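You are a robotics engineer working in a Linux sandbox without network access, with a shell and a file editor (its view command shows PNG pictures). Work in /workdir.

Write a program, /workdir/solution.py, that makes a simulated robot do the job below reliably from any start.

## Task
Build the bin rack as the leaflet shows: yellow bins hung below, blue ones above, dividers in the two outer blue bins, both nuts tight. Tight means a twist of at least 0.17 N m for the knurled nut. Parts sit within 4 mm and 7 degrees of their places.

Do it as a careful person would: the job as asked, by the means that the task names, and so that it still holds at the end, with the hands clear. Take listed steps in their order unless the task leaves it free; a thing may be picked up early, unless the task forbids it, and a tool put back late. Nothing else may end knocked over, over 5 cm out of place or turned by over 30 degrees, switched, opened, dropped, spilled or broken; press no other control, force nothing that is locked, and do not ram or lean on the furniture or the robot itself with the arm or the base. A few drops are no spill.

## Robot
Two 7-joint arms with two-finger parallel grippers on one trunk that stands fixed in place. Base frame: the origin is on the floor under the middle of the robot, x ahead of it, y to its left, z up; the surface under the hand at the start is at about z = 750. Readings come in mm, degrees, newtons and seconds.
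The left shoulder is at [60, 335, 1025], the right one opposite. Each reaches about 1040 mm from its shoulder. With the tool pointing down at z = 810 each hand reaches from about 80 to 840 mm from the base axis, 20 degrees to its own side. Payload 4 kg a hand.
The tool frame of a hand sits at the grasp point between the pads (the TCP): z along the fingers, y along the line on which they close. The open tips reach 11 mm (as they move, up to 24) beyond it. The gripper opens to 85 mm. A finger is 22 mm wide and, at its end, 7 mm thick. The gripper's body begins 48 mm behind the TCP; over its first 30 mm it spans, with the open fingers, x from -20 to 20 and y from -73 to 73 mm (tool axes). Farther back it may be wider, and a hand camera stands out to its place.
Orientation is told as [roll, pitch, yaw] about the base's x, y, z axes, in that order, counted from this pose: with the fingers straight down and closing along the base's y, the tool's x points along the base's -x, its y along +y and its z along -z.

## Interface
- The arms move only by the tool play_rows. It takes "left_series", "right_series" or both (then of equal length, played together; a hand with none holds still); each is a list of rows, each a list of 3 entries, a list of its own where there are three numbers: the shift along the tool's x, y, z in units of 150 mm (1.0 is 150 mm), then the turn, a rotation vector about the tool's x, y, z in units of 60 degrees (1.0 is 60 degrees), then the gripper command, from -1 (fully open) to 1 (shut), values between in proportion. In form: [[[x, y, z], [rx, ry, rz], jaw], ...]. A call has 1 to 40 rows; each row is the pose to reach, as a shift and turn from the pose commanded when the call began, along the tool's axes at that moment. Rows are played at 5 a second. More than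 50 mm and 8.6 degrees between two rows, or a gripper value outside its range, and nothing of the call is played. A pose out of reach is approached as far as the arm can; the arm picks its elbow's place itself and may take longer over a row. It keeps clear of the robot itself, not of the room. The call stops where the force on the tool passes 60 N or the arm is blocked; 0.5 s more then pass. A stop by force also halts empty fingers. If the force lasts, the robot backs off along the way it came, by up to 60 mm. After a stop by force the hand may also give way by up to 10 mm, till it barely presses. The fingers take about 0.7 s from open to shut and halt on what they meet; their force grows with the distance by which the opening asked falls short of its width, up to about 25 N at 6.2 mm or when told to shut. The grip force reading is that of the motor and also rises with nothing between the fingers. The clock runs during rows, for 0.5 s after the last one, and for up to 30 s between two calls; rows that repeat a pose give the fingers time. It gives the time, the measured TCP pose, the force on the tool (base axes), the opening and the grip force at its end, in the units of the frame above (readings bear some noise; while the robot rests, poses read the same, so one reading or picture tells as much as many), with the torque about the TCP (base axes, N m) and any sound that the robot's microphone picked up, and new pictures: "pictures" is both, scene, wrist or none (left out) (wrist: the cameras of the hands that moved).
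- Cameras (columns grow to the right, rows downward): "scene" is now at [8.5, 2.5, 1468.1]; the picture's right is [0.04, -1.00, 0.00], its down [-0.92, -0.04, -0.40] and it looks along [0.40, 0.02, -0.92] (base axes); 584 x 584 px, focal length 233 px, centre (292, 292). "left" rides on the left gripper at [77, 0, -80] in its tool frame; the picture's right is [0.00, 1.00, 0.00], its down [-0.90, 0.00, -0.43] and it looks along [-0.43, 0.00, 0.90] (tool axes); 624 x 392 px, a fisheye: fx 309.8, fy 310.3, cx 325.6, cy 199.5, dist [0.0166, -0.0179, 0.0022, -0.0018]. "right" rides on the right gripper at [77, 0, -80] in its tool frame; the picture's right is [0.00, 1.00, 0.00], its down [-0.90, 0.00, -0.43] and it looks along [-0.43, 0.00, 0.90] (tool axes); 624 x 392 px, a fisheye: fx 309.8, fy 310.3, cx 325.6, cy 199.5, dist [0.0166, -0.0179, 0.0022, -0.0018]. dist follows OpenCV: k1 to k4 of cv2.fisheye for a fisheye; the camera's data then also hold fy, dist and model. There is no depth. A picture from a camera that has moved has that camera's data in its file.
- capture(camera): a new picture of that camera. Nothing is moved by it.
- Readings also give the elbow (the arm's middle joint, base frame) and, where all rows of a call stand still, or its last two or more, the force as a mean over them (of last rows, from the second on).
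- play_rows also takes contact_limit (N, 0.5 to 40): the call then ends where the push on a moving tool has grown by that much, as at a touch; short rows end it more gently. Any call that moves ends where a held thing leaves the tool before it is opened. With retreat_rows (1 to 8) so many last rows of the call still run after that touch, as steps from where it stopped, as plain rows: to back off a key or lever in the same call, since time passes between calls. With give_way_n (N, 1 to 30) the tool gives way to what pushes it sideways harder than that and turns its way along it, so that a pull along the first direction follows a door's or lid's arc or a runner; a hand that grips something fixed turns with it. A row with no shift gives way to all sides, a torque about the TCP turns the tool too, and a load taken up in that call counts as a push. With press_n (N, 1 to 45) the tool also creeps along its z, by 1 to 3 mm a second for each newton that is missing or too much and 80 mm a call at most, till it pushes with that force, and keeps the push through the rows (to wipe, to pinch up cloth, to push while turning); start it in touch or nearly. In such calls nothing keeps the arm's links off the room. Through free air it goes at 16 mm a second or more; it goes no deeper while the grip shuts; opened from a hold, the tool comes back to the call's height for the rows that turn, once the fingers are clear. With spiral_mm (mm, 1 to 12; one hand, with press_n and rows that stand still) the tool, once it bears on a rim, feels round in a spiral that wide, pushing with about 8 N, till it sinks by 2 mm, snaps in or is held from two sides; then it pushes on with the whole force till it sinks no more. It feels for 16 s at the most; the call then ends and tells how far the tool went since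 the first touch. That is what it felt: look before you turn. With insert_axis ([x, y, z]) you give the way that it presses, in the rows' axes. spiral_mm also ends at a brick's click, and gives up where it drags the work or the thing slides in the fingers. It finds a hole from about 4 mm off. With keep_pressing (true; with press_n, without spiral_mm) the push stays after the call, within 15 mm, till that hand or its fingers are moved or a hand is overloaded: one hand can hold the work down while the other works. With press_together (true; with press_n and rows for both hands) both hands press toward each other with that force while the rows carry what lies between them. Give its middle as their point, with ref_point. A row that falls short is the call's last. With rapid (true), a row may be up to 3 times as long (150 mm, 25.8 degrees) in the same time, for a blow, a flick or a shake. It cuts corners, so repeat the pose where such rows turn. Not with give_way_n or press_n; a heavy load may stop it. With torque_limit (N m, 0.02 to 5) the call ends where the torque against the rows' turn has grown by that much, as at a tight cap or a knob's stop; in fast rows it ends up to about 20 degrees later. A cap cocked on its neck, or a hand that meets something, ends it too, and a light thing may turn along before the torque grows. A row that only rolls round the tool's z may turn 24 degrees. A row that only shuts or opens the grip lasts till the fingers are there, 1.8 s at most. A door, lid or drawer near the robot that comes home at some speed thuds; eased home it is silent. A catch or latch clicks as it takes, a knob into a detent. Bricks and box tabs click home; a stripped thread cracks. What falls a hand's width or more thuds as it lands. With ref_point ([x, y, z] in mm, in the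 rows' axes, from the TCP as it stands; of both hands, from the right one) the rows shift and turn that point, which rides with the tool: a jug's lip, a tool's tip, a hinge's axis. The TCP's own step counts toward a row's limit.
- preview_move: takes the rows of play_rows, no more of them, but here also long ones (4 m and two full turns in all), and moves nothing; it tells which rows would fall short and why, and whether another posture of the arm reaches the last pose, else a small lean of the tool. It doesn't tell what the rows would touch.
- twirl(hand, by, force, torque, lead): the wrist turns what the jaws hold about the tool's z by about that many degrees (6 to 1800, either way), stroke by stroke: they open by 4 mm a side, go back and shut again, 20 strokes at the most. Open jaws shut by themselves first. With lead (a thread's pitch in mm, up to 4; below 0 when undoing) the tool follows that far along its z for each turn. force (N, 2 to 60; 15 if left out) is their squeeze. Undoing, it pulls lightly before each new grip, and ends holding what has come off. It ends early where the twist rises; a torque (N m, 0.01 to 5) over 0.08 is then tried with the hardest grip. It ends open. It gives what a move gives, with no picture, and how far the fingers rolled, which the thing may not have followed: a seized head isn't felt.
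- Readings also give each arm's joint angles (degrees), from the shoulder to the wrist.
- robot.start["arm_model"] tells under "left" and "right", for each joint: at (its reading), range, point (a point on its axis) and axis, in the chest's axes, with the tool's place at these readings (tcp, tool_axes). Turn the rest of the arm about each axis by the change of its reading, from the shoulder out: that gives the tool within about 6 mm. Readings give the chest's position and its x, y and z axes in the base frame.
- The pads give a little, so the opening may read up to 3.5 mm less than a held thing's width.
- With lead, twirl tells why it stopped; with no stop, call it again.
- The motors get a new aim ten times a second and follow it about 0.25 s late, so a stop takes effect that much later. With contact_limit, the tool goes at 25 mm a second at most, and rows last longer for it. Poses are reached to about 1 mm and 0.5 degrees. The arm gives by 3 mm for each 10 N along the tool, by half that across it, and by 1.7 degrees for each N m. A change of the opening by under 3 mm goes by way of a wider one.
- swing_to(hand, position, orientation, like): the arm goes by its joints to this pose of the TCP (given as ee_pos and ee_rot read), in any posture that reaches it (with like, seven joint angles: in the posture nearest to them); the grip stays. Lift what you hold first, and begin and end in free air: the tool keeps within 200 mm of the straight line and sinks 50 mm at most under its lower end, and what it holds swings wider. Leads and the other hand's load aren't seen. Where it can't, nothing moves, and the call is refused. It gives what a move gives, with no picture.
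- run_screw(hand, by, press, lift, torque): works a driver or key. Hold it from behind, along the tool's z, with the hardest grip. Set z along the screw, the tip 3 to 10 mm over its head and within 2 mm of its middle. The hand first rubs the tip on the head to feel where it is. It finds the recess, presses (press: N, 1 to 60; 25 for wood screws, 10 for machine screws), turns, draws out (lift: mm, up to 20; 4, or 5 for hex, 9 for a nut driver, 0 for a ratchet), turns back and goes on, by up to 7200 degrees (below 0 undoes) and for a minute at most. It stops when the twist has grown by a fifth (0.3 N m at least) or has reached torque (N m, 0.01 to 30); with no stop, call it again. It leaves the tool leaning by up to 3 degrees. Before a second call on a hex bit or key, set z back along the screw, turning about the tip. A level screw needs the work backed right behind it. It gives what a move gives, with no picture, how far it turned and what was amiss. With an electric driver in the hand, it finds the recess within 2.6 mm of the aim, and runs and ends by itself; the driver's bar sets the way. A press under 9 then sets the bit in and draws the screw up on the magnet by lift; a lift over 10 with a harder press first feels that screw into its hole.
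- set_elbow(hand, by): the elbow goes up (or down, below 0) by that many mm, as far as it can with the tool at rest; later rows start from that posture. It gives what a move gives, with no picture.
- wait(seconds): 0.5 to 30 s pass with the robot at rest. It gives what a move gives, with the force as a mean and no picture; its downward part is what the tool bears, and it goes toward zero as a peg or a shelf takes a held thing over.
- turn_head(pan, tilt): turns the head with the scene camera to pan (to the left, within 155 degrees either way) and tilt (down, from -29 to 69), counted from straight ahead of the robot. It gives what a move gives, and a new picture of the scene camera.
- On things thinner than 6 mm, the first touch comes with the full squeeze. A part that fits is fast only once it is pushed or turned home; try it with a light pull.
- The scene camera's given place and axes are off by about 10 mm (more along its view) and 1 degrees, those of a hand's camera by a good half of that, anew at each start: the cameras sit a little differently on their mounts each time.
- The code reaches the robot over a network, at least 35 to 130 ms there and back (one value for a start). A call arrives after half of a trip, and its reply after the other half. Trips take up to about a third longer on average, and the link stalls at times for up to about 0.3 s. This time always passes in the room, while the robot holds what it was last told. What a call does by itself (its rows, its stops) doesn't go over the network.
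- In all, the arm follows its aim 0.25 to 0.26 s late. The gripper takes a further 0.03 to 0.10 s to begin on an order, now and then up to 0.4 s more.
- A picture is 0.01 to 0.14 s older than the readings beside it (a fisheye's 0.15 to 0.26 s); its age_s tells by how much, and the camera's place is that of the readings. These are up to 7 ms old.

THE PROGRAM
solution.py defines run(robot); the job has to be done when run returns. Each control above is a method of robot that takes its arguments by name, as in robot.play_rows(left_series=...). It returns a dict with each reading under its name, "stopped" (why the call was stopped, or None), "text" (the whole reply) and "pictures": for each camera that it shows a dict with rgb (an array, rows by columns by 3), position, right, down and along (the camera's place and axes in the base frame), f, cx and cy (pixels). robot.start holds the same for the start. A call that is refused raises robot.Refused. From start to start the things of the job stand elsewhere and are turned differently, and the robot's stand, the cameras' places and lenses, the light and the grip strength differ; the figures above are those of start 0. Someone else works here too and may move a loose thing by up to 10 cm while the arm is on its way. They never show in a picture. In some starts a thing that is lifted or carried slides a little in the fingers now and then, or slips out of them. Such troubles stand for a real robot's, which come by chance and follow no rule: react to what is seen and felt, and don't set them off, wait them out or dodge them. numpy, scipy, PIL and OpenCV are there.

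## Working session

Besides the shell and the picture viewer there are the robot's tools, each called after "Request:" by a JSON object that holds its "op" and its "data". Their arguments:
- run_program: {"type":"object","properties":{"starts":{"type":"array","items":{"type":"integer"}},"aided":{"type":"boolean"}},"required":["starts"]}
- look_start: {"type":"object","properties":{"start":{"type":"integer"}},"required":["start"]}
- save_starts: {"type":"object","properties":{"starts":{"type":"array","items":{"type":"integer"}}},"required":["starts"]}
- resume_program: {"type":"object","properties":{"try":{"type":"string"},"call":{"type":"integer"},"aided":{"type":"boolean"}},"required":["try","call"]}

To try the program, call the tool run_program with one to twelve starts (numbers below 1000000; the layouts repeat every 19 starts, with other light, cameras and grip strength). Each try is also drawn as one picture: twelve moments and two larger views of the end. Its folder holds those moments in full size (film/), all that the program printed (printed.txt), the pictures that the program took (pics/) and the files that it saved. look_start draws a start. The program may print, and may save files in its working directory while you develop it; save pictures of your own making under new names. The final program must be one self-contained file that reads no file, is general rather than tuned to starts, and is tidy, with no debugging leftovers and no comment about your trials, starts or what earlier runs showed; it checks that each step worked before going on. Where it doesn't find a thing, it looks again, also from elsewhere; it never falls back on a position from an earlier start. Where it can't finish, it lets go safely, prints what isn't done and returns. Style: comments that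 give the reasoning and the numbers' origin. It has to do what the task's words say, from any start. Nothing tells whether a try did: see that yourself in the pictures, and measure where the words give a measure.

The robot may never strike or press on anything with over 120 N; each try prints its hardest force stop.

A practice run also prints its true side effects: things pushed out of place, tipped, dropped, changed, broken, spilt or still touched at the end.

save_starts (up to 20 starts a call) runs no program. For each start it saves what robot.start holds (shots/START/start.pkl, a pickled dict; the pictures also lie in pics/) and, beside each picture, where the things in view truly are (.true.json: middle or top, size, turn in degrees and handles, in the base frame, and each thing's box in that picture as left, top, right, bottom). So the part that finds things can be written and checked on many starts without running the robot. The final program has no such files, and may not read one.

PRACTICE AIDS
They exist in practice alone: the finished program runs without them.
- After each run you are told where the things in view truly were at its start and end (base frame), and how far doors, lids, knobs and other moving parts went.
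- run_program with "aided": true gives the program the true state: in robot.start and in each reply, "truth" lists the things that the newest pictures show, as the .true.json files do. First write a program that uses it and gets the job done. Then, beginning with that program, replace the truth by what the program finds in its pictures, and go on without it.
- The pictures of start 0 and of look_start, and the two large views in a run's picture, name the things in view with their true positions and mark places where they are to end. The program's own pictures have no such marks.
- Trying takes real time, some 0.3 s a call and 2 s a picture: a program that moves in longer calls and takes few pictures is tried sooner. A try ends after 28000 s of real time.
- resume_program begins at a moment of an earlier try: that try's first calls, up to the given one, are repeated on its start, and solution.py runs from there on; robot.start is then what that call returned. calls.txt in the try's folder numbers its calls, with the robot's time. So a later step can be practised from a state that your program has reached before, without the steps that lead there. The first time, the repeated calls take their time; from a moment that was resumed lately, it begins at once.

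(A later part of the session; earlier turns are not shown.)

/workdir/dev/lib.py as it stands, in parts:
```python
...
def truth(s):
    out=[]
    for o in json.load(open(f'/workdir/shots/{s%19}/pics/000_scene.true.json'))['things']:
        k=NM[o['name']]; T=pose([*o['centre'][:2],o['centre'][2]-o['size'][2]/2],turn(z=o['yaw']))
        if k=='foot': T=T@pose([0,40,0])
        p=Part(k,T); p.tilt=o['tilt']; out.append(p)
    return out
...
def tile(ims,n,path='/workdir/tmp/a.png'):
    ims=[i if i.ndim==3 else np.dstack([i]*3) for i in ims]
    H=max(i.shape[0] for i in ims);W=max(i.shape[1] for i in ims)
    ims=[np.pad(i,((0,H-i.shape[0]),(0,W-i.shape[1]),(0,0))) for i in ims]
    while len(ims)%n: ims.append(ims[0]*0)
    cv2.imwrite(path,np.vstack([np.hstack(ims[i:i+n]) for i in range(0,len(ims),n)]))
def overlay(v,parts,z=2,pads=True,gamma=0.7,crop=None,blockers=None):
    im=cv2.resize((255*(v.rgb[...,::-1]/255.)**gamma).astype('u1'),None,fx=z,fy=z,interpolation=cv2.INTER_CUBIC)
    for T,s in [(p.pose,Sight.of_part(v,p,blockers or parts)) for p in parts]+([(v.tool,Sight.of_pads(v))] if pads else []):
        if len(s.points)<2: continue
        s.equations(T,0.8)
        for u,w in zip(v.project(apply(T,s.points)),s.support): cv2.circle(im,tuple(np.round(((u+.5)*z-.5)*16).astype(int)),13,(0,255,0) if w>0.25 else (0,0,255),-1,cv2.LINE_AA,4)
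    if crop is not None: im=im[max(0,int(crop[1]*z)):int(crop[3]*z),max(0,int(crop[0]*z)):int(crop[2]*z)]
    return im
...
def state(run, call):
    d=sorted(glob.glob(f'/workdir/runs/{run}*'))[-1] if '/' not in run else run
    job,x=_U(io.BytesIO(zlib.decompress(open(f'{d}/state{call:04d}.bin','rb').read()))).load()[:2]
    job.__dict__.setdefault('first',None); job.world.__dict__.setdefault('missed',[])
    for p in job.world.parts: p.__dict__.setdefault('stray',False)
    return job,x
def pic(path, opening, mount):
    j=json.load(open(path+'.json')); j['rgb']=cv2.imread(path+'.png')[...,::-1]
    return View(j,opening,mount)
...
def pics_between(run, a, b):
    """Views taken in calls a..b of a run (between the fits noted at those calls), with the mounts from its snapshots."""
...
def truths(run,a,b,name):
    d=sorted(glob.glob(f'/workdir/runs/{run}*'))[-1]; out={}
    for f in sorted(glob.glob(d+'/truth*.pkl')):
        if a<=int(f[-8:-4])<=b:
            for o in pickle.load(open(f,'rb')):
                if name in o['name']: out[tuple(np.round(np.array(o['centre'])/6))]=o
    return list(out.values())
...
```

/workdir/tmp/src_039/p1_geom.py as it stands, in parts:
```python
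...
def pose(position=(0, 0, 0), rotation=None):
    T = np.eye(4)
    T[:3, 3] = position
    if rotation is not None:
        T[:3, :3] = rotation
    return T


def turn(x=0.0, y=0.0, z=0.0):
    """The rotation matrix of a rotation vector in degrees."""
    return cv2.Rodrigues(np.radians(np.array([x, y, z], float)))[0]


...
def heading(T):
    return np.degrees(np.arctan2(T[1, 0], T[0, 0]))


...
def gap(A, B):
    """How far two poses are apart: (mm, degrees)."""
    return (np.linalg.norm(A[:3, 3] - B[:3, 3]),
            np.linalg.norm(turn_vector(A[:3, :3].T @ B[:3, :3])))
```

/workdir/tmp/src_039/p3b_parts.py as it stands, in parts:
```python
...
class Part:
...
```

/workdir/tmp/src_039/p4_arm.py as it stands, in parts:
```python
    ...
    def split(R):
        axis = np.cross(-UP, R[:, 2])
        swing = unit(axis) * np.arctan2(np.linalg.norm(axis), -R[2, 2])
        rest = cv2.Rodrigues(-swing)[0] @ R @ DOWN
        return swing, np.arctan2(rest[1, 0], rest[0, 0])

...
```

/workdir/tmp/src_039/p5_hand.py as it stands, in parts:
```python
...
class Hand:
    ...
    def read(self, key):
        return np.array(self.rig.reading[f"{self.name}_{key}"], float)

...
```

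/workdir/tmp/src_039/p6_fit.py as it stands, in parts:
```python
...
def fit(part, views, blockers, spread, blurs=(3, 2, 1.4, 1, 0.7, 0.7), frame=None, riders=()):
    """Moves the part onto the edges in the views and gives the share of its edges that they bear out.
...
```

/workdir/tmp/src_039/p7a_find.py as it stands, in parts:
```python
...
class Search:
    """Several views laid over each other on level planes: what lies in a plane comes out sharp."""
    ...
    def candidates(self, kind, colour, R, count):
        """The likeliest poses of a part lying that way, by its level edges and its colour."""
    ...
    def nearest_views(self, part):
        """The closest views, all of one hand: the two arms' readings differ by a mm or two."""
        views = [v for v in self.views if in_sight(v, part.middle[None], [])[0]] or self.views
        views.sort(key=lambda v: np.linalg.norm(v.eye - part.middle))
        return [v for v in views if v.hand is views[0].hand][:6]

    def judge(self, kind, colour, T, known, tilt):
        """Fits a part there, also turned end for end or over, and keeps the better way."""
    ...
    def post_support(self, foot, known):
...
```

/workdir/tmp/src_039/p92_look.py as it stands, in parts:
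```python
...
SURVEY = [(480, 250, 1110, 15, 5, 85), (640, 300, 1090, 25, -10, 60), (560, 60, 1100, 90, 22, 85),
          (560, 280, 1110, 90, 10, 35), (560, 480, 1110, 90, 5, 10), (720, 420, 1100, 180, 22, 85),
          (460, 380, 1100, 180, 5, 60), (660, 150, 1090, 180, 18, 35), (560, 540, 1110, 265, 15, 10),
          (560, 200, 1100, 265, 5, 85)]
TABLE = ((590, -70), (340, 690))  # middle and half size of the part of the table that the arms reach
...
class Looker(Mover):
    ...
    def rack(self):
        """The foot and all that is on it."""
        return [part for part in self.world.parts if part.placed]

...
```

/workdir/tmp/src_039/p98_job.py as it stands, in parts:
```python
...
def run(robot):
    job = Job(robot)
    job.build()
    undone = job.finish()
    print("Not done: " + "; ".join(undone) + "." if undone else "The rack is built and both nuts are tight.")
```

```bash
cd /workdir; cat src/p7a_find.py src/p7b_tumble.py
```

```text
# ----------------------------------------------------------------------------
# Finding the parts
# ----------------------------------------------------------------------------
# How each part can lie: turns from upright, the usual way first.
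SLOPES = (0, 3, -3, 8, -8)  # a long part may have one end on a board or on the rack
RESTS = {"foot": [turn()],
         "bin": [turn(), turn(y=90), turn(y=-90), turn(y=180), turn(x=-78)],
         "rail": [turn(y=slope) @ turn(x=roll) for slope in SLOPES for roll in (0, 90, 55)],
         "sign": [turn(y=slope) @ turn(x=roll) for slope in SLOPES for roll in (0, 102, 55)],
         "sleeve": [turn(), turn(x=90)],
         "nut": [turn(), turn(x=180), turn(x=90)],
         "divider": [turn(), turn(x=90)],
         "full holder": [turn()]}
# A true find has at least this share of its edges borne out; chance fits stay below it.
LEAST_SCORE = {"foot": 0.4, "bin": 0.4, "rail": 0.5, "sign": 0.45, "sleeve": 0.45, "nut": 0.45,
               "divider": 0.45, "full holder": 0.3}
ROUND, LONG = ("sleeve", "nut"), ("rail", "sign")
GROUNDS = (TABLE_Z, TABLE_Z + 8)  # the table and the boards on it


def colour_share(view, colour):
    """A picture of how surely each pixel has that colour (0 to 1)."""
    if colour not in view.colours:
        r, g, b = cv2.split(view.image)
        top = np.maximum(np.maximum(r, g), b) + 10
        # The brighter quarter of a picture is mostly the table, which serves as white; beside
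        # black, which has to be told from a dark mat that may fill the picture, only its brightest bit.
        light = top / np.percentile(top[clear_pixels(view) > 0][::7], 92 if colour == "black" else 75)
        chroma = 1 - (np.minimum(np.minimum(r, g), b) + 10) / top
        # Each ramp runs from what the wood and the table reach under a colour cast to what the part shows.
        glare = np.where(g > 225, 2.0, 1.0)  # overexposed, yellow turns pale
        measure, none, full = {"yellow": (glare * (np.minimum(r, g) - b) / top, 0.28, 0.42),
                               "blue": ((b - np.maximum(r, g)) / top, 0.2, 0.4),
                               "red": ((r - np.maximum(g, b) - np.abs(g - b)) / top, 0.25, 0.42),
                               "black": (np.maximum(light, chroma), 0.55, 0.35),
                               "dark": (np.maximum(light, 1.7 * chroma), 0.95, 0.7),
                               "grey": (chroma, 0.5, 0.3),
                               "pale": (np.maximum(chroma, 1.15 - light), 0.7, 0.5)}[colour]
        view.colours = {colour: np.clip((measure - none) / (full - none), 0, 1).astype(np.float32)}
    return view.colours[colour]


def colour_agreement(part, views, blockers):
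    """How much of the part's body shows its colour."""
    points, shares = apply(part.pose, part.shape.core), [np.zeros(1)]
    for view in views:
        seen = in_sight(view, points, [b for b in blockers if b is not part])
        if seen.any():
            shares.append(view.sample(view.project(points[seen])[None], colour_share(view, part.colour))[0])
    return np.concatenate(shares).mean()


def resting(kind, R, x, y, ground):
    return pose([x, y, ground - (SHAPES[kind].corners @ R.T)[:, 2].min()], R)


def overlap(a, b, depth=1.5):
    """Whether two parts reach into each other; a divider may stand in a slot."""
    if a.kind == "divider" and b.kind in ("holder", "bin"):
        return False
    if np.linalg.norm(a.middle - b.middle) > a.shape.radius + b.shape.radius:
        return False
    inside = b.shape.distance(apply(inverse(b.pose) @ a.pose, a.shape.core)) < -depth
    if a.kind in ROUND and b.kind == "bin":  # it may have fallen into it
        return inside.mean() > 0.2
    return inside.any() or np.linalg.norm(a.middle - b.middle) < 0.8 * min(a.shape.radius, b.shape.radius, 20)


class Search:
    """Several views laid over each other on level planes: what lies in a plane comes out sharp."""

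    SURE = 0.06  # a find that passes the least score by this much is beyond doubt

    def __init__(self, views, centre, half_size):
        self.views = views
        self.fine = Grid(centre, half_size, 1.5)
        self.grid = Grid(np.add(centre, 0.75), half_size, 3.0)
        self.maps = {}

    def _blend(self, z, picture_of):
        total, weights = 0, 1e-3
        for view in self.views:
            pixels, valid = self.fine.pixels(view, z)
            if valid.any():
                # Near and steep views are sharper, and less of the plane is hidden from them.
                way = view.eye - self.fine.points(z, 4)
                weight = ((way[..., 2] * 350 / (way * way).sum(-1)).clip(0, 1.3) ** 4).astype(np.float32)
                weight = cv2.resize(weight, self.fine.size) * cv2.erode(valid.astype(np.float32), None)
                total, weights = total + picture_of(view, pixels) * weight, weights + weight
        return total / (weights + 0.03) + np.zeros(self.fine.size[::-1], np.float32)

    def _coarse(self, image, blur):
        image = cv2.GaussianBlur(image, (0, 0), blur)
        scale = np.array([[2, 0, 0.5], [0, 2, 0.5]], float)
        return cv2.warpAffine(image, scale, self.grid.size, flags=cv2.INTER_LINEAR | cv2.WARP_INVERSE_MAP)

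    def edges(self, z):
        """Edge directions as doubled angles, so that both sides of an edge count alike."""
        def directions(view, pixels):
            flat = view.sample(pixels)
            dx, dy = cv2.Sobel(flat, -1, 1, 0), cv2.Sobel(flat, -1, 0, 1)
            add = np.ones((1, 3), np.float32)
            doubled = cv2.transform(dx * dx - dy * dy, add) + 2j * cv2.transform(dx * dy, add)
            return doubled / (np.abs(doubled) + (0.3 * cv2.transform(flat, add) + 30) ** 2)

        key = 4 * round(z / 4)
        if key not in self.maps:
            field = self._blend(key, directions).astype(np.complex64)
            self.maps[key] = self._coarse(field.real.copy(), 1.2) + 1j * self._coarse(field.imag.copy(), 1.2)
        return self.maps[key]

    def colour(self, colour, z):
        key = (colour, 8 * round(z / 8))
        if key not in self.maps:
            self.maps[key] = self._coarse(self._blend(key[1], lambda v, p: v.sample(p, colour_share(v, colour))), 1.0)
        return self.maps[key]

    def bareness(self):
        """How plain the table looks within 9 mm of each place (0 to 1); what no view shows counts as taken."""
        def plain(view, pixels):
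            light = np.log(cv2.GaussianBlur(view.sample(pixels), (0, 0), 1.0) + 25)
            slope = cv2.magnitude(cv2.Sobel(light, -1, 1, 0), cv2.Sobel(light, -1, 0, 1)).max(2)
            return 1 / (1 + (slope / 0.35) ** 2)

        return ndimage.minimum_filter(self._coarse(self._blend(TABLE_Z + 4, plain), 1.5), 7)

    def _correlate(self, image, offsets, weights):
        """For every place, the weighted sum of the image at these offsets from it."""
        cells, which = np.unique(np.round(offsets / self.grid.pitch).astype(int), axis=0, return_inverse=True)
        summed = np.zeros(len(cells), image.dtype)
        np.add.at(summed, which.ravel(), weights)
        reach = np.abs(cells).max()
        rows, columns = image.shape
        total = np.zeros(image.shape, np.float32)
        for layer, factors in ((image.real, summed.real), (image.imag, summed.imag))[:1 + np.iscomplexobj(image)]:
            layer = np.pad(layer, reach)
            for (i, j), factor in zip(cells + reach, factors):
                cv2.scaleAdd(layer[j:j + rows, i:i + columns], float(factor), total, total)
        return total

    def candidates(self, kind, colour, R, count):
        """The likeliest poses of a part lying that way, by its level edges and its colour."""
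        shape = SHAPES[kind]
        T = resting(kind, R, 0, 0, 0)
        T[:2, 3] -= apply(T, shape.middle)[:2]
        weights = np.zeros(len(shape.points))
        for eye in ((0, 0, 2000), (400, 0, 900), (-400, 0, 900), (0, 400, 900), (0, -400, 900)):
            index, outline = shape.visible(apply(inverse(T), eye))
            weights[index] += np.where(outline, 1.0, 0.4) * shape.lengths[index]
        points, tangents = apply(T, shape.points), shape.tangents @ R.T
        weights *= (np.abs(tangents[:, 2]) < 0.3) & (points[:, 2] < 60)
        # Edges across a long part are few, yet they alone fix its place along its length.
        across = np.abs(tangents[:, 1]) > 0.7
        weights[across] *= np.sqrt(weights[~across].sum() / weights[across].sum())
        weights = -weights / weights.sum() * (tangents[:, 0] + 1j * tangents[:, 1]) ** 2
        levels = 6 * np.round(points[:, 2] / 6)
        layers = [(weights != 0) & (levels == z) for z in np.unique(levels[weights != 0])]
        core = apply(T, shape.core)
        upright_round = kind in ROUND and abs(R[2, 2]) > 0.5
        span = 360 if kind in ("foot", "bin") or abs(R[2, 2]) < 0.5 else 180
        best = np.full(self.grid.size[::-1], -1.0, np.float32)
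        choice = np.zeros(best.shape + (2,), np.float32)
        for yaw in [0] if upright_round else np.arange(0, span, min(15, np.degrees(5 / shape.radius))):
            Z = turn(z=yaw)
            tint = self._correlate(self.colour(colour, TABLE_Z + 4 + np.median(core[:, 2])), (core @ Z.T)[:, :2],
                                   np.full(len(core), 1 / len(core)))
            for ground in GROUNDS:
                score = tint * sum(self._correlate(self.edges(ground + points[m, 2].mean()), (points[m] @ Z.T)[:, :2],
                                                   weights[m] * np.exp(2j * np.radians(yaw))) for m in layers)
                choice[score > best] = yaw, ground
                best = np.maximum(best, score)
        peaks = np.argwhere((best == ndimage.maximum_filter(best, 5)) & (best > 0.02))
        peaks = sorted(map(tuple, peaks), key=lambda p: -best[p])[:count]
        return [(best[p], pose([*self.grid.place(p[1], p[0]), choice[p][1]], turn(z=choice[p][0])) @ T) for p in peaks]

    def nearest_views(self, part):
        """The closest views, all of one hand: the two arms' readings differ by a mm or two."""
        views = [v for v in self.views if in_sight(v, part.middle[None], [])[0]] or self.views
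        views.sort(key=lambda v: np.linalg.norm(v.eye - part.middle))
        return [v for v in views if v.hand is views[0].hand][:6]

    def judge(self, kind, colour, T, known, tilt):
        """Fits a part there, also turned end for end or over, and keeps the better way."""
        middle = SHAPES[kind].middle
        twins = {"bin": [turn(z=180)], "foot": [turn(z=180)], "nut": [turn(x=180)]}.get(kind, [])
        ways = [Part(kind, T @ pose(middle - R @ middle, R), colour) for R in [turn()] + twins]
        for part in ways:
            views = self.nearest_views(part)
            part.score = fit(part, views, known, (4, 4, 3, tilt, tilt, 3), (2.5, 2, 1.5, 1.2, 1, 0.8))
            part.score *= colour_agreement(part, views, known)
        if kind == "foot":  # the plate is the same either way round: only the posts tell
            return max(ways, key=lambda foot: self.post_support(foot, known))
        return max(ways, key=lambda part: part.score)

    def post_support(self, foot, known):
        shares = [np.zeros(1)]
        for view in self.views:
            sight = Sight.of_part(view, foot, known)
            high = sight.points[:, 2] > COLLAR_TOP - 1
            if high.any():
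                sight.equations(foot.pose, 1.5)
                shares.append(sight.support[high])
        return np.concatenate(shares).mean()

    def attempts(self, kind, colour, count, known):
        """Fitted parts for one way of lying after the other."""
        tilt = {"bin": 5.0, "foot": 0.1}.get(kind, 1.0)  # a bin may rest on a board's edge
        for R in RESTS[kind]:
            fresh = [T for _, T in self.candidates(kind, colour, R, 40)
                     if not any(overlap(Part(kind, T), other) for other in known)]
            yield [self.judge(kind, colour, T, known, tilt) for T in fresh[:count + (6 if "holder" in kind else 2)]]

    def find(self, kind, colour, count, known):
        """Up to count parts of a kind that are none of the known ones, the surest first.

        Other ways of lying are tried only while a find is missing or doubtful.
        """
        judged, found = [], []
        for parts in self.attempts(kind, colour or COLOURS[kind], count, known):
            judged, found = judged + parts, []
            for part in sorted(judged, key=lambda p: -p.score):
                if part.score > LEAST_SCORE[kind] and not any(overlap(part, other) for other in known + found):
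                    found.append(part)
            if len(found) >= count and found[count - 1].score > LEAST_SCORE[kind] + self.SURE:
                break
        return found[:count]

    def clutter(self, pairs, parts):
        """Points of things that stand in the room and are no parts of the kit."""
        points, apart, sine = crossings(pairs)
        points = points[(np.abs(apart) < 2) & (sine > 0.2) & (points[:, 2] > TABLE_Z + 30) & (points[:, 2] < 1080)]
        for part in parts:
            points = points[part.shape.distance(apply(inverse(part.pose), points)) > 25]
        # A false match stands alone; a printed thing gives a crowd of points.
        distinct = np.unique(np.round(points / 6), axis=0) * 6
        crowd = (np.linalg.norm(distinct[:, None] - distinct, axis=2) < 35).sum(1)
        found = [distinct[crowd >= 5]]
        # Big plain bins give no matches, but all views agree on their colour.  They also agree on
        # the air in front of one, so only what is borne from below, or juts out sideways, counts.
        for colour in ("yellow", "blue"):
            solid = np.ones(self.grid.size[::-1], np.uint8)
            for z in TABLE_Z + np.arange(2, 140, 16):
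                solid = cv2.dilate(solid, np.ones((7, 1))) & ndimage.binary_fill_holes(self.colour(colour, z) > 0.6)
                solid[self.grid.cells(np.vstack([apply(part.pose, part.shape.points) for part in parts]))] = 0
                solid = cv2.morphologyEx(solid, cv2.MORPH_OPEN, np.ones((27, 27)))
                core = cv2.erode(solid, None)
                found.append(self.grid.points(z)[core > cv2.erode(core, None)][::3])
        return np.vstack(found)


KIT = (("foot", None, 1), ("bin", "yellow", 4), ("bin", "blue", 4), ("nut", None, 2), ("sleeve", None, 2),
       ("sign", None, 1), ("rail", None, 2), ("full holder", None, 1))


def pieces(part):
    if part.kind != "full holder":
        return [part]
    return [Part("holder", part.pose)] + [Part("divider", part.pose @ pose([0, y, 0])) for y in HOLDER_SLOTS]


# ----------------------------------------------------------------------------
# Finding a fallen part, which may have come to rest at any tilt and on top of anything
# ----------------------------------------------------------------------------
PAIRS = ([0, 1, 2, 0, 0, 1], [0, 1, 2, 1, 2, 2])  # the six entries of a symmetric 3 x 3 matrix


def attitudes(kind):
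    """Rotations some 20 degrees apart, without those that a part's symmetry repeats."""
    count = np.arange(110)
    heights = 1 - (2 * count + 1) / len(count)
    tips = [turn(z=137.5 * i) @ turn(y=np.degrees(np.arccos(h))) for i, h in zip(count, heights)
            if h > 0 or kind != "sleeve"]
    spins = range(0, 360 if kind == "bin" else 180 if kind == "divider" else 1, 20)
    return [R @ turn(z=spin) for R in tips for spin in spins]


class Space:
    """The room over a patch of the table in cubes, with the edges and the colour that the views put in each."""

    PITCH = 4.0

    def __init__(self, views, centre, colour, known):
        low, high = np.array([centre[0], centre[1], TABLE_Z]) + [[-170, -170, -8], [170, 170, 185]]
        axes = [np.arange(a, b, self.PITCH) for a, b in zip(low[::-1], high[::-1])]
        self.points = np.stack(np.meshgrid(*axes, indexing="ij")[::-1], -1).astype(np.float32)
        flat = self.points.reshape(len(axes[0]) * len(axes[1]), -1, 3)
        edges, tint, weights = 0, 0, 1.5  # what few views show counts for less
        for view in views:
            pixels = view.project(flat).astype(np.float32)
            weight = view.sample(pixels, clear_pixels(view))
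            distance = np.linalg.norm(flat - view.eye, axis=2)
            weight *= np.minimum(1, (260 / distance) ** 2) * (distance < view.sample(pixels, self.depths(view, known)))
            edges = edges + view.sample(pixels, self.new_edges(view, known)) * weight[..., None]
            tint, weights = tint + view.sample(pixels, colour_share(view, colour)) * weight, weights + weight
        self.edges, self.tint = (edges / weights[..., None]).reshape(-1, 6), (tint / weights).ravel()
        points = self.points.reshape(-1, 3)
        taken = points[:, 2] < TABLE_Z - 3
        for part in known:
            local = apply(inverse(part.pose), points)
            near = np.flatnonzero(((local > part.shape.low - 2) & (local < part.shape.high + 2)).all(1))
            taken[near[part.shape.distance(local[near]) < 1]] = True
        self.tint[taken] = -1

    @staticmethod
    def depths(view, known):
        """For each pixel a distance beyond which the known parts hide the room."""
        picture = np.full(view.rgb.shape[:2], 2000, np.float32)
        solids = [apply(part.pose, solid.corners) for part in known + view.bodies for solid in part.shape.solids]
        for corners in sorted(solids, key=lambda c: -np.linalg.norm(c - view.eye, axis=1).max()):
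            pixels = view.project(corners)
            if np.abs(pixels).max() < 1000:
                cv2.fillConvexPoly(picture, cv2.convexHull(pixels.astype(np.int32)),
                                   np.linalg.norm(corners - view.eye, axis=1).max())
        return picture

    @staticmethod
    def new_edges(view, known):
        """For each pixel a matrix Q, so that d Q d tells how well an edge along d shows there.

        The edges of known parts are left out.
        """
        dx, dy = cv2.Sobel(view.image, -1, 1, 0), cv2.Sobel(view.image, -1, 0, 1)
        field = np.dstack([(dy * dy - dx * dx).sum(2), -2 * (dx * dy).sum(2)])
        field /= np.linalg.norm(field, axis=2, keepdims=True) + (0.3 * view.image.sum(2, keepdims=True) + 30) ** 2
        fresh = clear_pixels(view).copy()
        for part in known:
            for pixel in view.project(apply(part.pose, Sight.of_part(view, part, known).points)):
                cv2.circle(fresh, np.round(pixel).astype(int).tolist(), 3, 0, -1)
        field = cv2.GaussianBlur(field * fresh[..., None], (0, 0), 3)
        plus, cross = cv2.split(field / (np.linalg.norm(field, axis=2, keepdims=True) + 0.08))  # a lone edge counts too
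        rays = view.rays(np.dstack(np.meshgrid(*map(np.arange, plus.shape[::-1])))).astype(np.float32)
        u, v = (unit(np.gradient(rays, axis=axis)) for axis in (1, 0))
        (ui, uj), (vi, vj) = ([w[..., index] for index in PAIRS] for w in (u, v))
        return plus[..., None] * (ui * uj - vi * vj) + cross[..., None] * (ui * vj + vi * uj)

    def guesses(self, kind, count):
        """The likeliest poses, best first."""
        shape, size = SHAPES[kind], self.points.shape[:3]
        strides = np.array([1, size[2], size[1] * size[2]])
        pad = int(shape.radius / self.PITCH + 1) * strides.sum()

        def summed(volume, offsets, weights, total):
            volume = np.pad(volume, pad)
            for start, weight in zip(pad + np.round(offsets / self.PITCH).astype(int) @ strides, weights):
                cv2.scaleAdd(volume[start:start + len(total)], float(weight), total, total)
            return total

        hull = ConvexHull(shape.corners).equations
        outer = np.flatnonzero((shape.points @ hull[:, :3].T + hull[:, 3]).max(1) > -1.5)[::3]
        rotations, best, choice = attitudes(kind), 0 * self.tint, np.zeros(len(self.tint), int)
        for number, R in enumerate(rotations):
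            ups, tangents = shape.normals[outer] @ R[2], shape.tangents[outer] @ R.T
            shown = np.where(shape.smooth[outer], np.abs(ups.mean(1)) < 0.25, np.clip(ups.max(1) + 0.5, 0, 1))
            weights = shown * shape.lengths[outer] * (1 - 0.7 * tangents[:, 2] ** 2)
            offsets, score = (shape.points[outer] - shape.middle) @ R.T, 0 * best
            terms = (tangents[:, PAIRS[0]] * tangents[:, PAIRS[1]] * [1, 1, 1, 2, 2, 2]).astype(np.float32)
            for term in np.unique(np.round(terms[weights > 0], 2), axis=0):
                alike = (np.abs(terms - term).max(1) < 0.006) & (weights > 0)
                summed(self.edges @ term, offsets[alike], weights[alike] / weights.sum(), score)
            core = (shape.core[::len(shape.core) // 12] - shape.middle) @ R.T
            score *= np.maximum(summed(self.tint, core, np.full(len(core), 1 / len(core)), 0 * best), 0) ** 2
            choice[score > best] = number
            best = np.maximum(best, score)
        guesses = []
        for cell in np.argsort(-best)[:5000]:
            R, middle = rotations[choice[cell]], self.points.reshape(-1, 3)[cell]
            near = [other for spot, other in guesses if np.linalg.norm(spot - middle) < shape.radius]
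            if len(near) < 5 and not any(other is R for other in near):  # a few attitudes for each spot
                guesses.append((middle, R))
                if len(guesses) == count:
                    break
        return [pose(middle - R @ shape.middle, R) for middle, R in guesses]


class Hunt(Search):
    """A search for parts that went astray near a spot.

    first: the first views of the table with the parts in them, or None.
    """

    SURE = 0.2  # a fallen bin fits fairly well also the wrong way up

    def __init__(self, views, centre, half_size, near, first):
        super().__init__(views, centre, half_size)
        self.near, self.first = near, first
        self.slots = []  # where a divider may stand, nearly hidden
        self.doubtful = []  # fits that are nearly good enough

    def earlier(self):
        return Search([view.packed() for view in self.first[0]], (0, 0), (1, 1))

    def staleness(self, part):
        """What showed there from the first, where no such part lay, is a pen or the leaflet's print."""
        if not self.first or any(p.kind == part.kind and overlap(part, p) for p in self.first[1]):
            return 0.0
        twin = Part(part.kind, part.pose, part.colour)
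        views = self.earlier.nearest_views(twin)
        score = fit(twin, views, self.first[1], np.ones(6), (2, 1.2, 0.8))
        return score * colour_agreement(twin, views, self.first[1])

    def judge(self, kind, colour, T, known, tilt):
        if kind not in GRASPS:
            return super().judge(kind, colour, T, known, tilt)
        part = Part(kind, T, colour)
        spread = (4, 4, 4, 15, 2, 2) if kind in LONG else (4, 4, 4, 12, 12, 12)
        fit(part, self.nearest_views(part), known, spread, (5, 4, 3, 2.5, 2, 1.5), T @ pose(part.shape.middle))
        part = max((super(Hunt, self).judge(kind, colour, start, known, 3.0) for start in (T, part.pose)),
                   key=lambda way: way.score)
        part.score *= part.seen / (part.seen + 8)  # a few edge samples fit by chance
        if part.score > LEAST_SCORE[kind] - 0.1:
            borne = (apply(part.pose, part.shape.corners)[:, 2].min() < GROUNDS[1] + 5
                     or any(separation(part.shape, part.pose, p.shape, p.pose) < 4 for p in known))
            # A divider has no colour to tell it by, and seen edge-on it fits any straight edge.
            part.score -= 0.5 * self.staleness(part) + 0.12 * (not borne) + 0.05 * (kind == "divider")
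        if 0 < LEAST_SCORE[kind] - part.score < 0.1 and not any(overlap(part, other) for other in known):
            self.doubtful.append(part)
        return part

    def attempts(self, kind, colour, count, known):
        if kind == "divider":
            yield [self.judge(kind, colour, T, known, 0) for T in self.slots]
        yield from super().attempts(kind, colour, count, known)
        if kind in GRASPS and kind not in LONG:
            guesses = Space(self.views, self.near, colour, known).guesses(kind, 25)
            yield [self.judge(kind, colour, T, known, 0) for T in guesses]
```

```bash
cd /workdir; export OMP_NUM_THREADS=1; cat > dev/t_f43.py <<'E'
exec(open('/workdir/dev/lib.py').read())
V=pics_between('038_start43',0,10)
job,_=state('038_start43',10)
foot=job.rack[0]
print(len(V), foot.pose[:3,3], heading(foot.pose))
for o in truths('038_start43',0,12,'foot'): print(o)
S=Search(V,*TABLE)
vs=S.nearest_views(foot)
T=Part('foot',pose([487.6,39,749.5],turn(z=178)))
print(fit(T,vs,job.world.parts[1:],(3,3,1,0,0,2)),T.pose[:3,3],heading(T.pose))
tile([overlay(v,[p],z=1,blockers=job.world.parts[1:]+[p],pads=False) for v in vs[:3] for p in (foot,T)],2)
for s,T in S.candidates('foot','grey',turn(),8): print(round(s,3),T[:3,3],heading(T))
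E
python dev/t_f43.py; cat src/p6_fit.py
```

```text
20 [467.66  39.8  749.42] 177.6769252267143
{'name': 'rack foot', 'centre': [489.0, 79.0, 830.0], 'size': [330.0, 130.0, 160.0], 'yaw': 178.0, 'tilt': 0, 'foot_top_z': [750.0, 910.0]}
0.7244324885625643 [487.56  39.12 749.62] 177.63186938553605
0.419 [ 508.77 -271.25  758.  ] -179.97465515136722
0.336 [ 466.77 -271.25  750.  ] -179.97465515136722
0.326 [471.77 120.7  750.  ] -2.9005432128906277
0.317 [485.71  40.8  750.  ] 177.0740966796875
0.284 [ 526.77 -271.25  750.  ] -179.97465515136722
0.284 [ 547.77 -271.25  750.  ] -179.97465515136722
0.262 [ 538.77 -139.25  750.  ] -179.97465515136722
0.248 [ 407.75 -507.22  750.  ] -89.96200561523436


# ----------------------------------------------------------------------------
# Fitting models to the edges in pictures
# ----------------------------------------------------------------------------
FULL_CONTRAST = 0.15  # an edge this strong counts fully


class Grid:
    """A level patch of the room as a picture: columns along x, rows along y."""

    def __init__(self, centre, half_size, pitch):
        self.pitch = pitch
        self.origin = np.asarray(centre, float) - half_size
        self.size = tuple(8 * int(np.ceil(2 * half / pitch / 8)) for half in half_size)

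    def place(self, column, row):
        return self.origin + self.pitch * np.array([column, row], float)

    def cells(self, points):
        """The rows and columns of points, kept within the patch."""
        cells = np.clip(np.round((points[..., :2] - self.origin) / self.pitch), 0, np.array(self.size) - 1).astype(int)
        return cells[..., 1], cells[..., 0]

    def points(self, z, every=1):
        x, y = (self.pitch * (np.arange(0, n, every) + (every - 1) / 2) + o for n, o in zip(self.size, self.origin))
        return np.stack(np.broadcast_arrays(x[None], y[:, None], float(z)), -1)

    def pixels(self, view, z):
        """Where the patch, at height z, lies in a view, and where the view shows it."""
        pixels = cv2.resize(view.project(self.points(z, 4)).astype(np.float32), self.size)
        return pixels, view.sample(pixels, clear_pixels(view)) > 0.99


def clear_pixels(view):
    """The part of a picture that shows the room rather than the fingers or the lens's rim."""
    if view.clear is None:
        height, width = view.rgb.shape[:2]
        view.clear = view.shows(np.dstack(np.meshgrid(np.arange(width), np.arange(height)))).astype(np.float32)
        for solid in gripper_shape(round(view.opening), False).solids:
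            corners = solid.corners.copy()
            corners[:, 2] = np.maximum(corners[:, 2], -62)  # farther back they are out of the picture
            outline = cv2.convexHull(view.project(apply(view.tool, corners)).astype(np.int32))
            cv2.fillConvexPoly(view.clear, outline, 0)
            cv2.polylines(view.clear, [outline], True, 0, 9)
    return view.clear


def in_sight(view, points, blockers):
    """Which points the view shows, past the fingers and the other parts."""
    seen = view.shows(view.project(points))
    fingers = gripper_shape(round(view.opening), False)
    for shape, T, grow in [(fingers, view.tool, 0.8)] + [(p.shape, p.pose, 0.3) for p in blockers + view.bodies]:
        if not seen.any():
            break
        back = inverse(T)
        starts, eye = apply(back, points[seen]), apply(back, view.eye)
        way = eye - starts
        share = np.clip(((shape.middle - starts) * way).sum(1) / (way * way).sum(1), 0, 1)
        near = np.linalg.norm(starts + share[:, None] * way - shape.middle, axis=1) < shape.radius + 1
        if near.any():
            starts = starts[near] + 1.5 * unit(way[near])
            seen[np.flatnonzero(seen)[near]] = ~shape.crosses(starts, eye + 0 * starts, grow)
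    return seen


class Sight:
    """The edge samples of one shape that one view shows, and how well the picture bears them out."""

    def __init__(self, view, shape, index, outline):
        self.view = view
        self.points, self.tangents = shape.points[index], shape.tangents[index]
        # Inner edges are often faint or doubled, so the outline counts more.
        self.weights = np.where(outline, 1.0, 0.4) * np.minimum(1, shape.lengths[index] / 2.5)

    @classmethod
    def of_part(cls, view, part, blockers):
        index, outline = part.shape.visible(apply(inverse(part.pose), view.eye))
        seen = in_sight(view, apply(part.pose, part.shape.points[index]), [b for b in blockers if b is not part])
        return cls(view, part.shape, index[seen], outline[seen])

    @classmethod
    def of_pads(cls, view):
        """The ends of the finger pads, where they stand out against the room."""
        pads = pad_shape(round(view.opening, 1))
        index, outline = pads.visible(apply(inverse(view.tool), view.eye))
        points = pads.points[index]
        free = (outline & (points[:, 2] > tip_depth(view.opening) - 24)
                & (np.abs(points[:, 1]) < view.opening / 2 + 6))
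        return cls(view, pads, index[free], outline[free])

    def equations(self, T, blur):
        """Points, their pull (pixels per mm of shift), the misfits and their weights.

        blur, in pixels, is how far off an edge may be and still be taken for the model's.
        """
        view, points = self.view, apply(T, self.points)
        pixels, across, offsets, contrast = view.edges_near(points, self.tangents @ T[:3, :3].T,
                                                            np.ceil(max(3, 2.2 * blur)))
        belief = np.minimum(contrast / FULL_CONTRAST, 1) * np.exp(-offsets ** 2 / (2 * blur ** 2))
        total = belief.sum(1)
        self.support = belief.max(1)
        pull = np.stack([((view.project(points + 0.01 * e) - pixels) * across).sum(1) / 0.01 for e in np.eye(3)], 1)
        return points, pull, (belief * offsets).sum(1) / (total + 1e-9), self.weights * total / (total + 0.1)


def twist_columns(points, pull, centre):
    return np.c_[pull, np.radians(np.cross(points - centre, pull))]


def fit(part, views, blockers, spread, blurs=(3, 2, 1.4, 1, 0.7, 0.7), frame=None, riders=()):
    """Moves the part onto the edges in the views and gives the share of its edges that they bear out.

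    spread: how far its pose may be off (mm and degrees), along and about the axes of frame,
    or else the base's axes through its middle.  The riders move with it and their edges count too.
    """
    frame = pose(part.middle) if frame is None else frame
    group = {member: member.pose for member in (part, *riders)}
    basis = np.kron(np.eye(2), frame[:3, :3]) * np.asarray(spread, float)
    moved, sights, part.seen = np.zeros(6), [], 0.0
    for step, blur in enumerate(blurs):
        if step % 3 == 0:
            sights = [(member, Sight.of_part(view, member, blockers)) for member in group for view in views]
            sights = [(member, sight) for member, sight in sights if len(sight.points) > 4]
            if not sights:
                return 0.0
        H, g = np.zeros((6, 6)), np.zeros(6)
        for member, sight in sights:
            points, pull, misfit, weight = sight.equations(member.pose, blur)
            J = twist_columns(points, pull, frame[:3, 3] + basis[:3] @ moved) @ basis
            H += J.T @ (J * weight[:, None])
            g += J.T @ (weight * misfit)
        # Neighbouring samples share their errors, hence a noise of 1.5 pixels; the soft
        # matching holds a step back, hence the 1.3.
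        moved += 1.3 * np.linalg.solve(H / 1.5 ** 2 + np.eye(6), g / 1.5 ** 2 - moved)
        for member, first in group.items():
            member.pose = nudged(first, basis @ moved, frame[:3, 3])
    part.seen = sum(sight.weights.sum() for _, sight in sights)
    return sum(sight.weights @ sight.support for _, sight in sights) / part.seen


def find_mount(views):
    """A first guess of the camera's place on the tool, from where the pads show."""
    sights = [Sight.of_pads(view) for view in views]
    best = np.zeros(3)
    for pitch, count in ((2.0, 7), (0.7, 3)):  # the camera may be some 12 mm off its given place
        shifts = best + pitch * np.array(list(itertools.product(range(-count, count + 1), repeat=3)))
        score = 0
        for sight in sights:
            view = sight.view
            light = np.log(cv2.GaussianBlur(view.image.mean(2), (0, 0), 1.3 * pitch) + 15)
            slope = np.dstack([cv2.Sobel(light, -1, 1, 0), cv2.Sobel(light, -1, 0, 1)]) * pitch
            points = apply(view.tool, sight.points[::2])
            along = unit(view.project(points + sight.tangents[::2] @ view.tool[:3, :3].T) - view.project(points))
            found = view.sample(view.project(points - (shifts @ view.tool[:3, :3].T)[:, None]), slope)
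            score = score + np.minimum(np.abs(found[..., 0] * along[:, 1] - found[..., 1] * along[:, 0]), 2).mean(1)
        best = shifts[np.argmax(score)]
    return shifted(MOUNT, best)


def matched_rays(views):
    """Pairs of rays, in camera axes, to the same spots in two views: (view, view, rays, rays)."""
    sift, found = cv2.SIFT_create(1500, contrastThreshold=0.02), []
    for view in views:
        # Laid flat on the table, a spot looks much the same from anywhere.
        grid = Grid(view.on_plane([view.centre[0], 130.0], TABLE_Z)[:2], (420, 420), 1.3)
        pixels, valid = grid.pixels(view, TABLE_Z + 25)
        grey = view.sample(pixels).mean(2)
        grey = np.clip(128 * (grey / max(np.median(grey[valid]), 1)) ** 0.7, 0, 255).astype(np.uint8)
        spots, codes = sift.detectAndCompute(grey, cv2.erode(valid.astype(np.uint8), np.ones((9, 9))))
        if len(spots) > 10:
            spots = view.sample(np.array([[s.pt for s in spots]]), pixels)[0]
            found.append((view, view.camera_rays(spots), codes))
    pairs = []
    for (a, rays_a, codes_a), (b, rays_b, codes_b) in itertools.combinations(found, 2):
        good = [(m.queryIdx, m.trainIdx) for m, n in cv2.BFMatcher().knnMatch(codes_a, codes_b, 2)
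                if m.distance < 0.75 * n.distance]
        if good and np.linalg.norm(a.eye - b.eye) > 60:
            i, j = np.array(good).T
            pairs.append((a, b, rays_a[i], rays_b[j]))
    return pairs


def crossings(pairs):
    """Where the matched rays pass each other, how far apart, and the sine of their angle."""
    columns = []
    for a, b, rays_a, rays_b in pairs:
        u, v, base = rays_a @ a.camera[:3, :3].T, rays_b @ b.camera[:3, :3].T, b.eye - a.eye
        normal = np.cross(u, v)
        sine = np.maximum(np.linalg.norm(normal, axis=1), 1e-3)
        depth = (np.cross(base, v) * normal).sum(1) / sine ** 2
        columns.append((a.eye + u * depth[:, None], normal @ base / sine, sine))
    return (np.concatenate(c) for c in zip(*columns))


def level_mount(mount, views, pairs):
    """Turns the camera about the pads, which it already sees aright, till matched rays meet."""
    def turned(angles):
        trial = nudged(mount, np.r_[0, 0, 0, angles], np.array([0.0, 0.0, 15.0]))
        for view in views:
            view.set_mount(trial)
        return trial

    turned(np.zeros(3))
    points, apart, sine = crossings(pairs)
    likely = (np.abs(apart) < 15) & (sine > 0.15) & (np.abs(points[:, 2] - TABLE_Z - 100) < 130)

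    def misfit(angles):
        turned(angles)
        return np.r_[list(crossings(pairs))[1][likely], angles]

    return turned(least_squares(misfit, np.zeros(3), loss="cauchy", f_scale=1.5, diff_step=1e-3).x)


def calibrate(mount, views, parts, blurs=(3, 2.5, 2, 1.5, 1.2, 1, 0.8, 0.7, 0.7)):
    """The camera's pose on the tool at which the pads and the parts agree best in all views."""
    size = 6 + 6 * len(parts)
    # A step's cost: the mount and the parts may move, but by a few mm and degrees at a time.
    damping = np.diag(np.tile([0.3, 0.3, 0.3, 1.0, 1.0, 1.0], len(parts) + 1))
    for step, blur in enumerate(blurs):
        for view in views:
            view.set_mount(mount)
        if step % 3 == 0:
            sights = [(None, Sight.of_pads(view)) for view in views]
            sights += [(i, Sight.of_part(view, part, parts)) for view in views for i, part in enumerate(parts)
                       if np.linalg.norm(part.middle - view.eye) < 480]
        H, g = damping.copy(), np.zeros(size)
        for i, sight in sights:
            if len(sight.points) < 5:
                continue
            view = sight.view
            points, pull, misfit, weight = sight.equations(view.tool if i is None else parts[i].pose, blur)
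            J, columns = -twist_columns(points, pull, view.eye) @ np.kron(np.eye(2), view.camera[:3, :3]), np.arange(6)
            if i is not None:
                J, columns = np.c_[J, twist_columns(points, pull, parts[i].middle)], np.r_[0:6, 6 * i + 6:6 * i + 12]
            H[np.ix_(columns, columns)] += J.T @ (J * weight[:, None])
            g[columns] += J.T @ (weight * misfit)
        steps = 1.3 * np.linalg.solve(H, g).reshape(-1, 6)
        mount = mount @ pose(steps[0, :3], turn(*steps[0, 3:]))
        for part, change in zip(parts, steps[1:]):
            part.pose = nudged(part.pose, change, part.middle)
    for view in views:
        view.set_mount(mount)
    return mount
```

View /workdir/tmp/a.png

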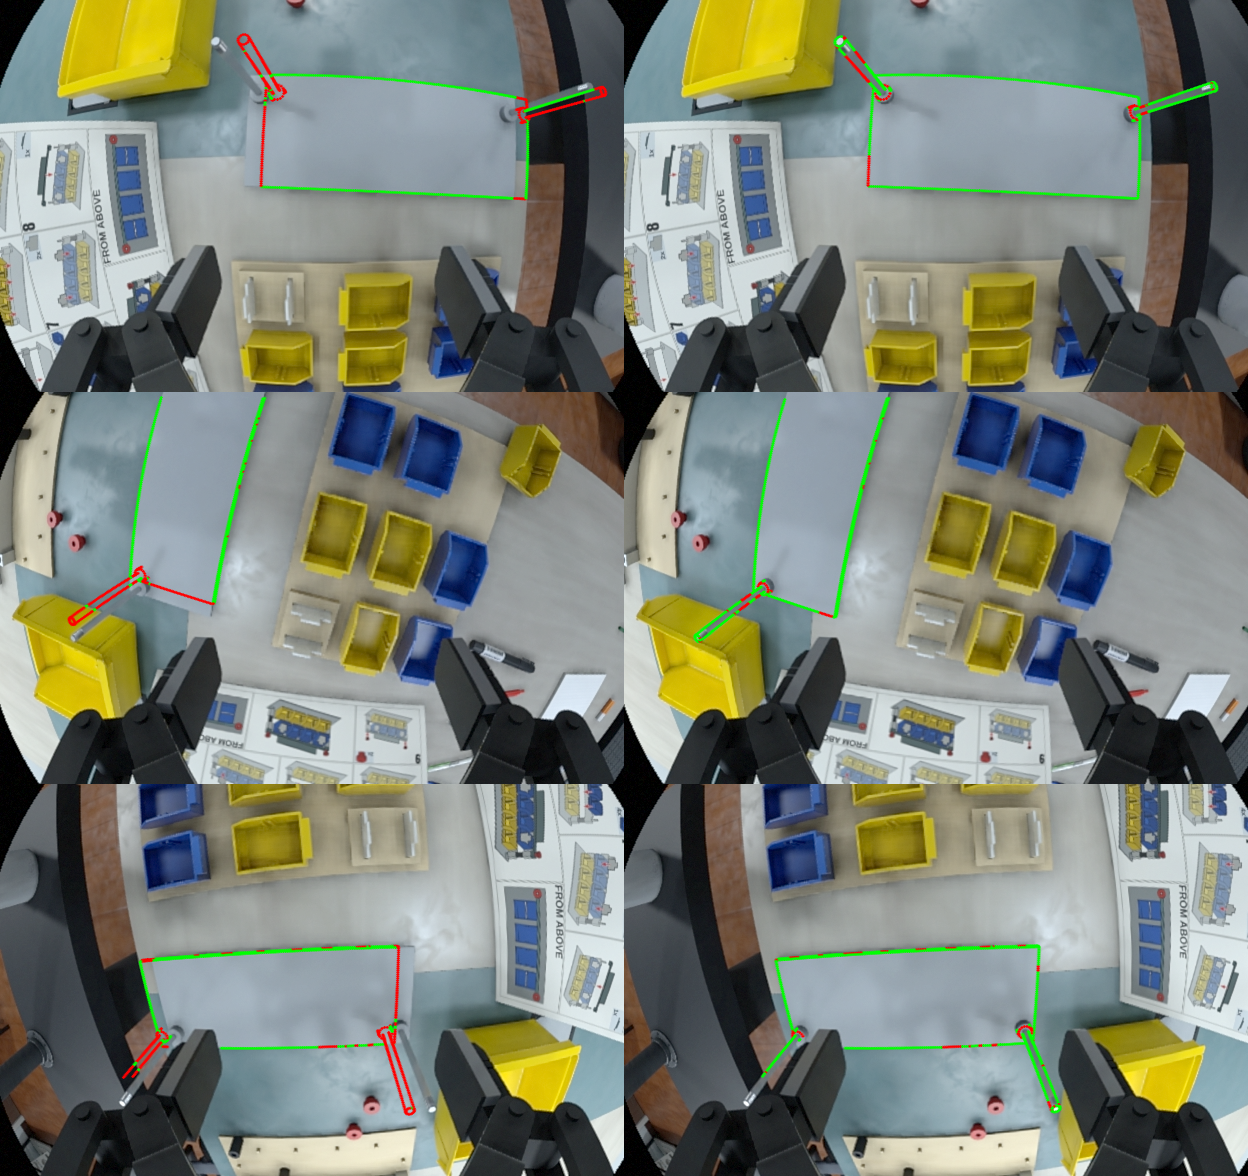

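```bash
cd /workdir; export OMP_NUM_THREADS=1; cat > dev/t_foot.py <<'E'
exec(open('/workdir/dev/lib.py').read())
for d in sys.argv[1:]:
    d=d.rstrip('/'); run=d.split('/')[-1]; s=int(run.split('start')[1])
    try:
        calls=sorted(int(f[-8:-4]) for f in glob.glob(d+'/state*.bin'))
        job,_=state(d,calls[1])
    except Exception as e: print(run,'skip',e); continue
    fs=sorted(glob.glob(d+'/pics/*t.json'),key=lambda f:(int(f.split('/')[-1].split('_')[0]),f))
    fs=[f for f in fs if int(f.split('/')[-1].split('_')[0])>0][:20]
    V=[]
    for i,f in enumerate(fs):
        h=job.rig.left if f.endswith('left.json') else job.rig.right
        v=pic(f[:-5],SURVEY[i//2][5],h.mount); v.hand=h; V.append(v)
    S=Search(V,*TABLE); t=[p for p in truth(s) if p.kind=='foot'][0]
    out=[]
    for i,(c,T) in enumerate(S.candidates('foot','grey',turn(),10)):
        p=S.judge('foot','grey',T,[],0.1); g=gap(p.pose,t.pose)
        out.append((g[0]<5 and g[1]<3,i,p.score,S.post_support(p,[]),g[0]))
    good=[o for o in out if o[0]]; bad=[o for o in out if not o[0]]
    print(run,'good',[(o[1],'%.2f %.2f'%o[2:4]) for o in good][:2],'bad score %.2f posts %.2f'%(max(o[2] for o in bad),max(o[3] for o in bad)),'model off %.1f'%gap(job.rack[0].pose,t.pose)[0],flush=True)
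E
ls -d runs/03[3-8]_start* | wc -l; ls runs/038_start43/pics | head -8; (python dev/t_foot.py $(ls -d /workdir/runs/03[5678]_start*) > tmp/foot.txt 2>&1 &) ; grep -v '^~' runs/038_start55/dev.txt | cut -c1-200 | sed -n '/INDUCED/,$p' | grep -v -E "refit (foot|yellow|rail|nut|sign)|review|check (nut|rail|sign)" | head -60
```

```text
34
000_left.json
000_left.png
000_right.json
000_right.png
000_scene.json
000_scene.png
001_left.json
001_left.png
#193 t487 INDUCED sleeve [422 -17 955] 42/60
#193 t487 SETBACK the sleeve slipped out of the fingers
SNAP 193
#208 t515 refit sleeve [409.4 21.3 805. ] d [1.5 0.54 -1.12 -0.7 -1.81 0. ] 0.29 seen 189 o043
#208 t515 OFF 0.01 [1.5 0.54 -1.12 -0.7 -1.81 0. ]
#208 t515 on rack sleeve [407.5 20.8 904.1] d [-0.45 0.11 97.94 0.53 1.84 0.57] 0.05 seen 229 o044
#208 t515 refit sleeve [708. 33.3 804.9] d [0.35 -0.76 -1.22 0.86 -0.62 0. ] 0.22 seen 93 o045
#208 t515 OFF 0.00 [0.35 -0.76 -1.22 0.86 -0.62 0. ]
#208 t515 on rack sleeve [705.3 39.1 879.9] d [-2.09 5.1 73.76 5.69 1.47 0.19] 0.07 seen 26 o046
#208 t515 found sleeve [577.5 -245.2 755.6] d [0. 0. 0. 0. 0. 0.] 0.61 seen 153 o047
SNAP 208
#208 t515 PLAN sleeve [560 -249 754] L20/50=5.4
#213 t562 refit sleeve [579.4 -247.6 755.9] d [1.36 0.13 0.05 0.25 -2.7 0.18] 0.29 seen 62 o048
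#213 t562 SETBACK the sleeve is not where it was
SNAP 213
#229 t608 refit sleeve [640. -231. 750.] d [-0.03 -0.02 0.22 -0. 0. -0. ] 0.92 seen 366 o050
#229 t608 check sleeve [639.98 -231.04 750.02] 0.92
#229 t608 refit sleeve [406.2 21.9 807.5] d [-1.68 1.29 1.34 0.61 1.17 -0. ] 0.23 seen 142 o052
#229 t608 OFF 0.09 [-1.68 1.29 1.34 0.61 1.17 -0. ]
#229 t608 on rack sleeve [407.4 20.4 867.3] d [-0.57 -0.27 61.22 0.2 0.17 0.13] 0.53 seen 0 o053
#229 t608 refit sleeve [709.4 35. 808. ] d [1.82 0.91 1.93 0.12 -0.46 0. ] 0.19 seen 39 o054
#229 t608 OFF 0.02 [1.82 0.91 1.93 0.12 -0.46 0. ]
#229 t608 on rack sleeve [708.9 34.8 809.3] d [1.33 0.72 3.18 -0.2 -1.11 0.34] 0.02 seen 0 o055
#229 t608 found sleeve [579.4 -255.9 759.1] d [0. 0. 0. 0. 0. 0.] 0.63 seen 340 o056
SNAP 229
#229 t608 PLAN sleeve [561 -255 759] L20/50=3.4
#234 t652 refit sleeve [578.4 -253. 758.7] d [-2.41 -0.42 0.06 0.01 3.71 0. ] 0.67 seen 62 o057
#235 t655 refit sleeve [578.3 -252.6 758.3] d [-0.4 -0.47 -0.01 -0.05 1.13 0. ] 0.73 seen 123 o058
#236 t658 down STOP 12 touch e [0.2 0.4 -0. -0.1 0.1 0.2] F [-0.2 -0.1 -1.1] M [0.03 -0.02 0.03] w 44.1
#236 t658 SETBACK the fingers met something at the sleeve
SNAP 236
  #238 swing_to {'hand': 'left', 'position': [400.0, 520.0, 1080.0], 'orientation': [0, 0, 40.0], 'like': [-57.17470773987152, 12.373218266288013, -36.155044080921, 88.53490580600081, 7.34397888970645
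#250 t693 refit sleeve [639.9 -231.2 750. ] d [0.09 -0.04 -0.08 -0.04 -0.01 0. ] 0.87 seen 367 o060
#250 t693 check sleeve [639.89 -231.2 750.03] 0.87
#250 t693 refit sleeve [408.1 22.5 807.1] d [0.3 1.77 0.94 0.35 1.04 -0. ] 0.19 seen 55 o062
#250 t693 OFF 0.04 [0.3 1.77 0.94 0.35 1.04 -0. ]
#250 t693 on rack sleeve [408.3 24.6 867.3] d [0.54 3.94 61.19 -2.49 4.63 0.08] 0.21 seen 0 o063
#250 t693 refit sleeve [710. 33.6 807.2] d [2.33 -0.54 1.12 -0.62 -0.82 0. ] 0.22 seen 125 o064
#250 t693 OFF 0.03 [2.33 -0.54 1.12 -0.62 -0.82 0. ]
#250 t693 on rack sleeve [705.9 33.7 864.4] d [-1.75 -0.26 58.29 -2.31 -3.55 0.03] 0.28 seen 45 o065
#250 t693 found sleeve [579.3 -254.6 759.4] d [0. 0. 0. 0. 0. 0.] 0.66 seen 359 o066
SNAP 250
#250 t693 PLAN sleeve [561 -255 759] R36/90>L20/0->STATION[452 88 750]=6.0
#255 t736 refit sleeve [579.4 -253.6 759. ] d [-0.12 -0.24 -0.05 -0.27 0.64 0. ] 0.76 seen 50 o067
#256 t739 refit sleeve [579.3 -253.4 758.9] d [-0.15 -0.16 0.06 -0.19 0.26 -0.01] 0.73 seen 102 o068
#257 t742 down STOP 12 touch e [-0.1 0.3 -0. -0.1 -0.1 0.2] F [-0.1 0.1 -0.3] M [0.02 0.04 -0.02] w 48.0
#257 t742 SETBACK the fingers met something at the sleeve
SNAP 257
  #259 swing_to {'hand': 'right', 'position': [400.0, -520.0, 1080.0], 'orientation': [0, 0, -40.0], 'like': [-57.17470773987152, 12.373218266288013, -36.155044080921, 88.53490580600081, 7.34397888970
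#269 t784 refit blue bin [429.4 257.5 756.5] d [0.05 0.21 0.13 0.31 -0.11 0.05] 0.62 seen 1161 o071
#269 t784 check blue bin [429.43 257.51 756.5 ] 0.59
#269 t784 refit blue bin [541. 335.6 756.2] d [-0.15 0.04 0.01 0.09 0.3 0.01] 0.69 seen 1311 o072
#269 t784 check blue bin [540.99 335.61 756.17] 0.67
#269 t784 refit blue bin [430.3 182.3 756.1] d [-0.08 0.17 0.21 0.23 0.1 0.07] 0.64 seen 1167 o073
#269 t784 check blue bin [430.34 182.32 756.14] 0.58
#269 t784 refit blue bin [652.9 337. 756. ] d [-0. -0.02 -0. -0.06 0.07 -0.01] 0.64 seen 1460 o074
#269 t784 check blue bin [652.92 337.03 756.02] 0.59
#269 t784 refit sleeve [640.5 -230.9 748.8] d [0.05 0.04 -0.21 0.07 -0.02 -0. ] 0.95 seen 367 o077
#269 t784 check sleeve [640.47 -230.9 748.83] 0.94
#269 t784 refit divider [682.7 184.8 757.1] d [-0. 0.03 -0.1 0.1 0.01 -0.1 ] 0.56 seen 299 o080
```

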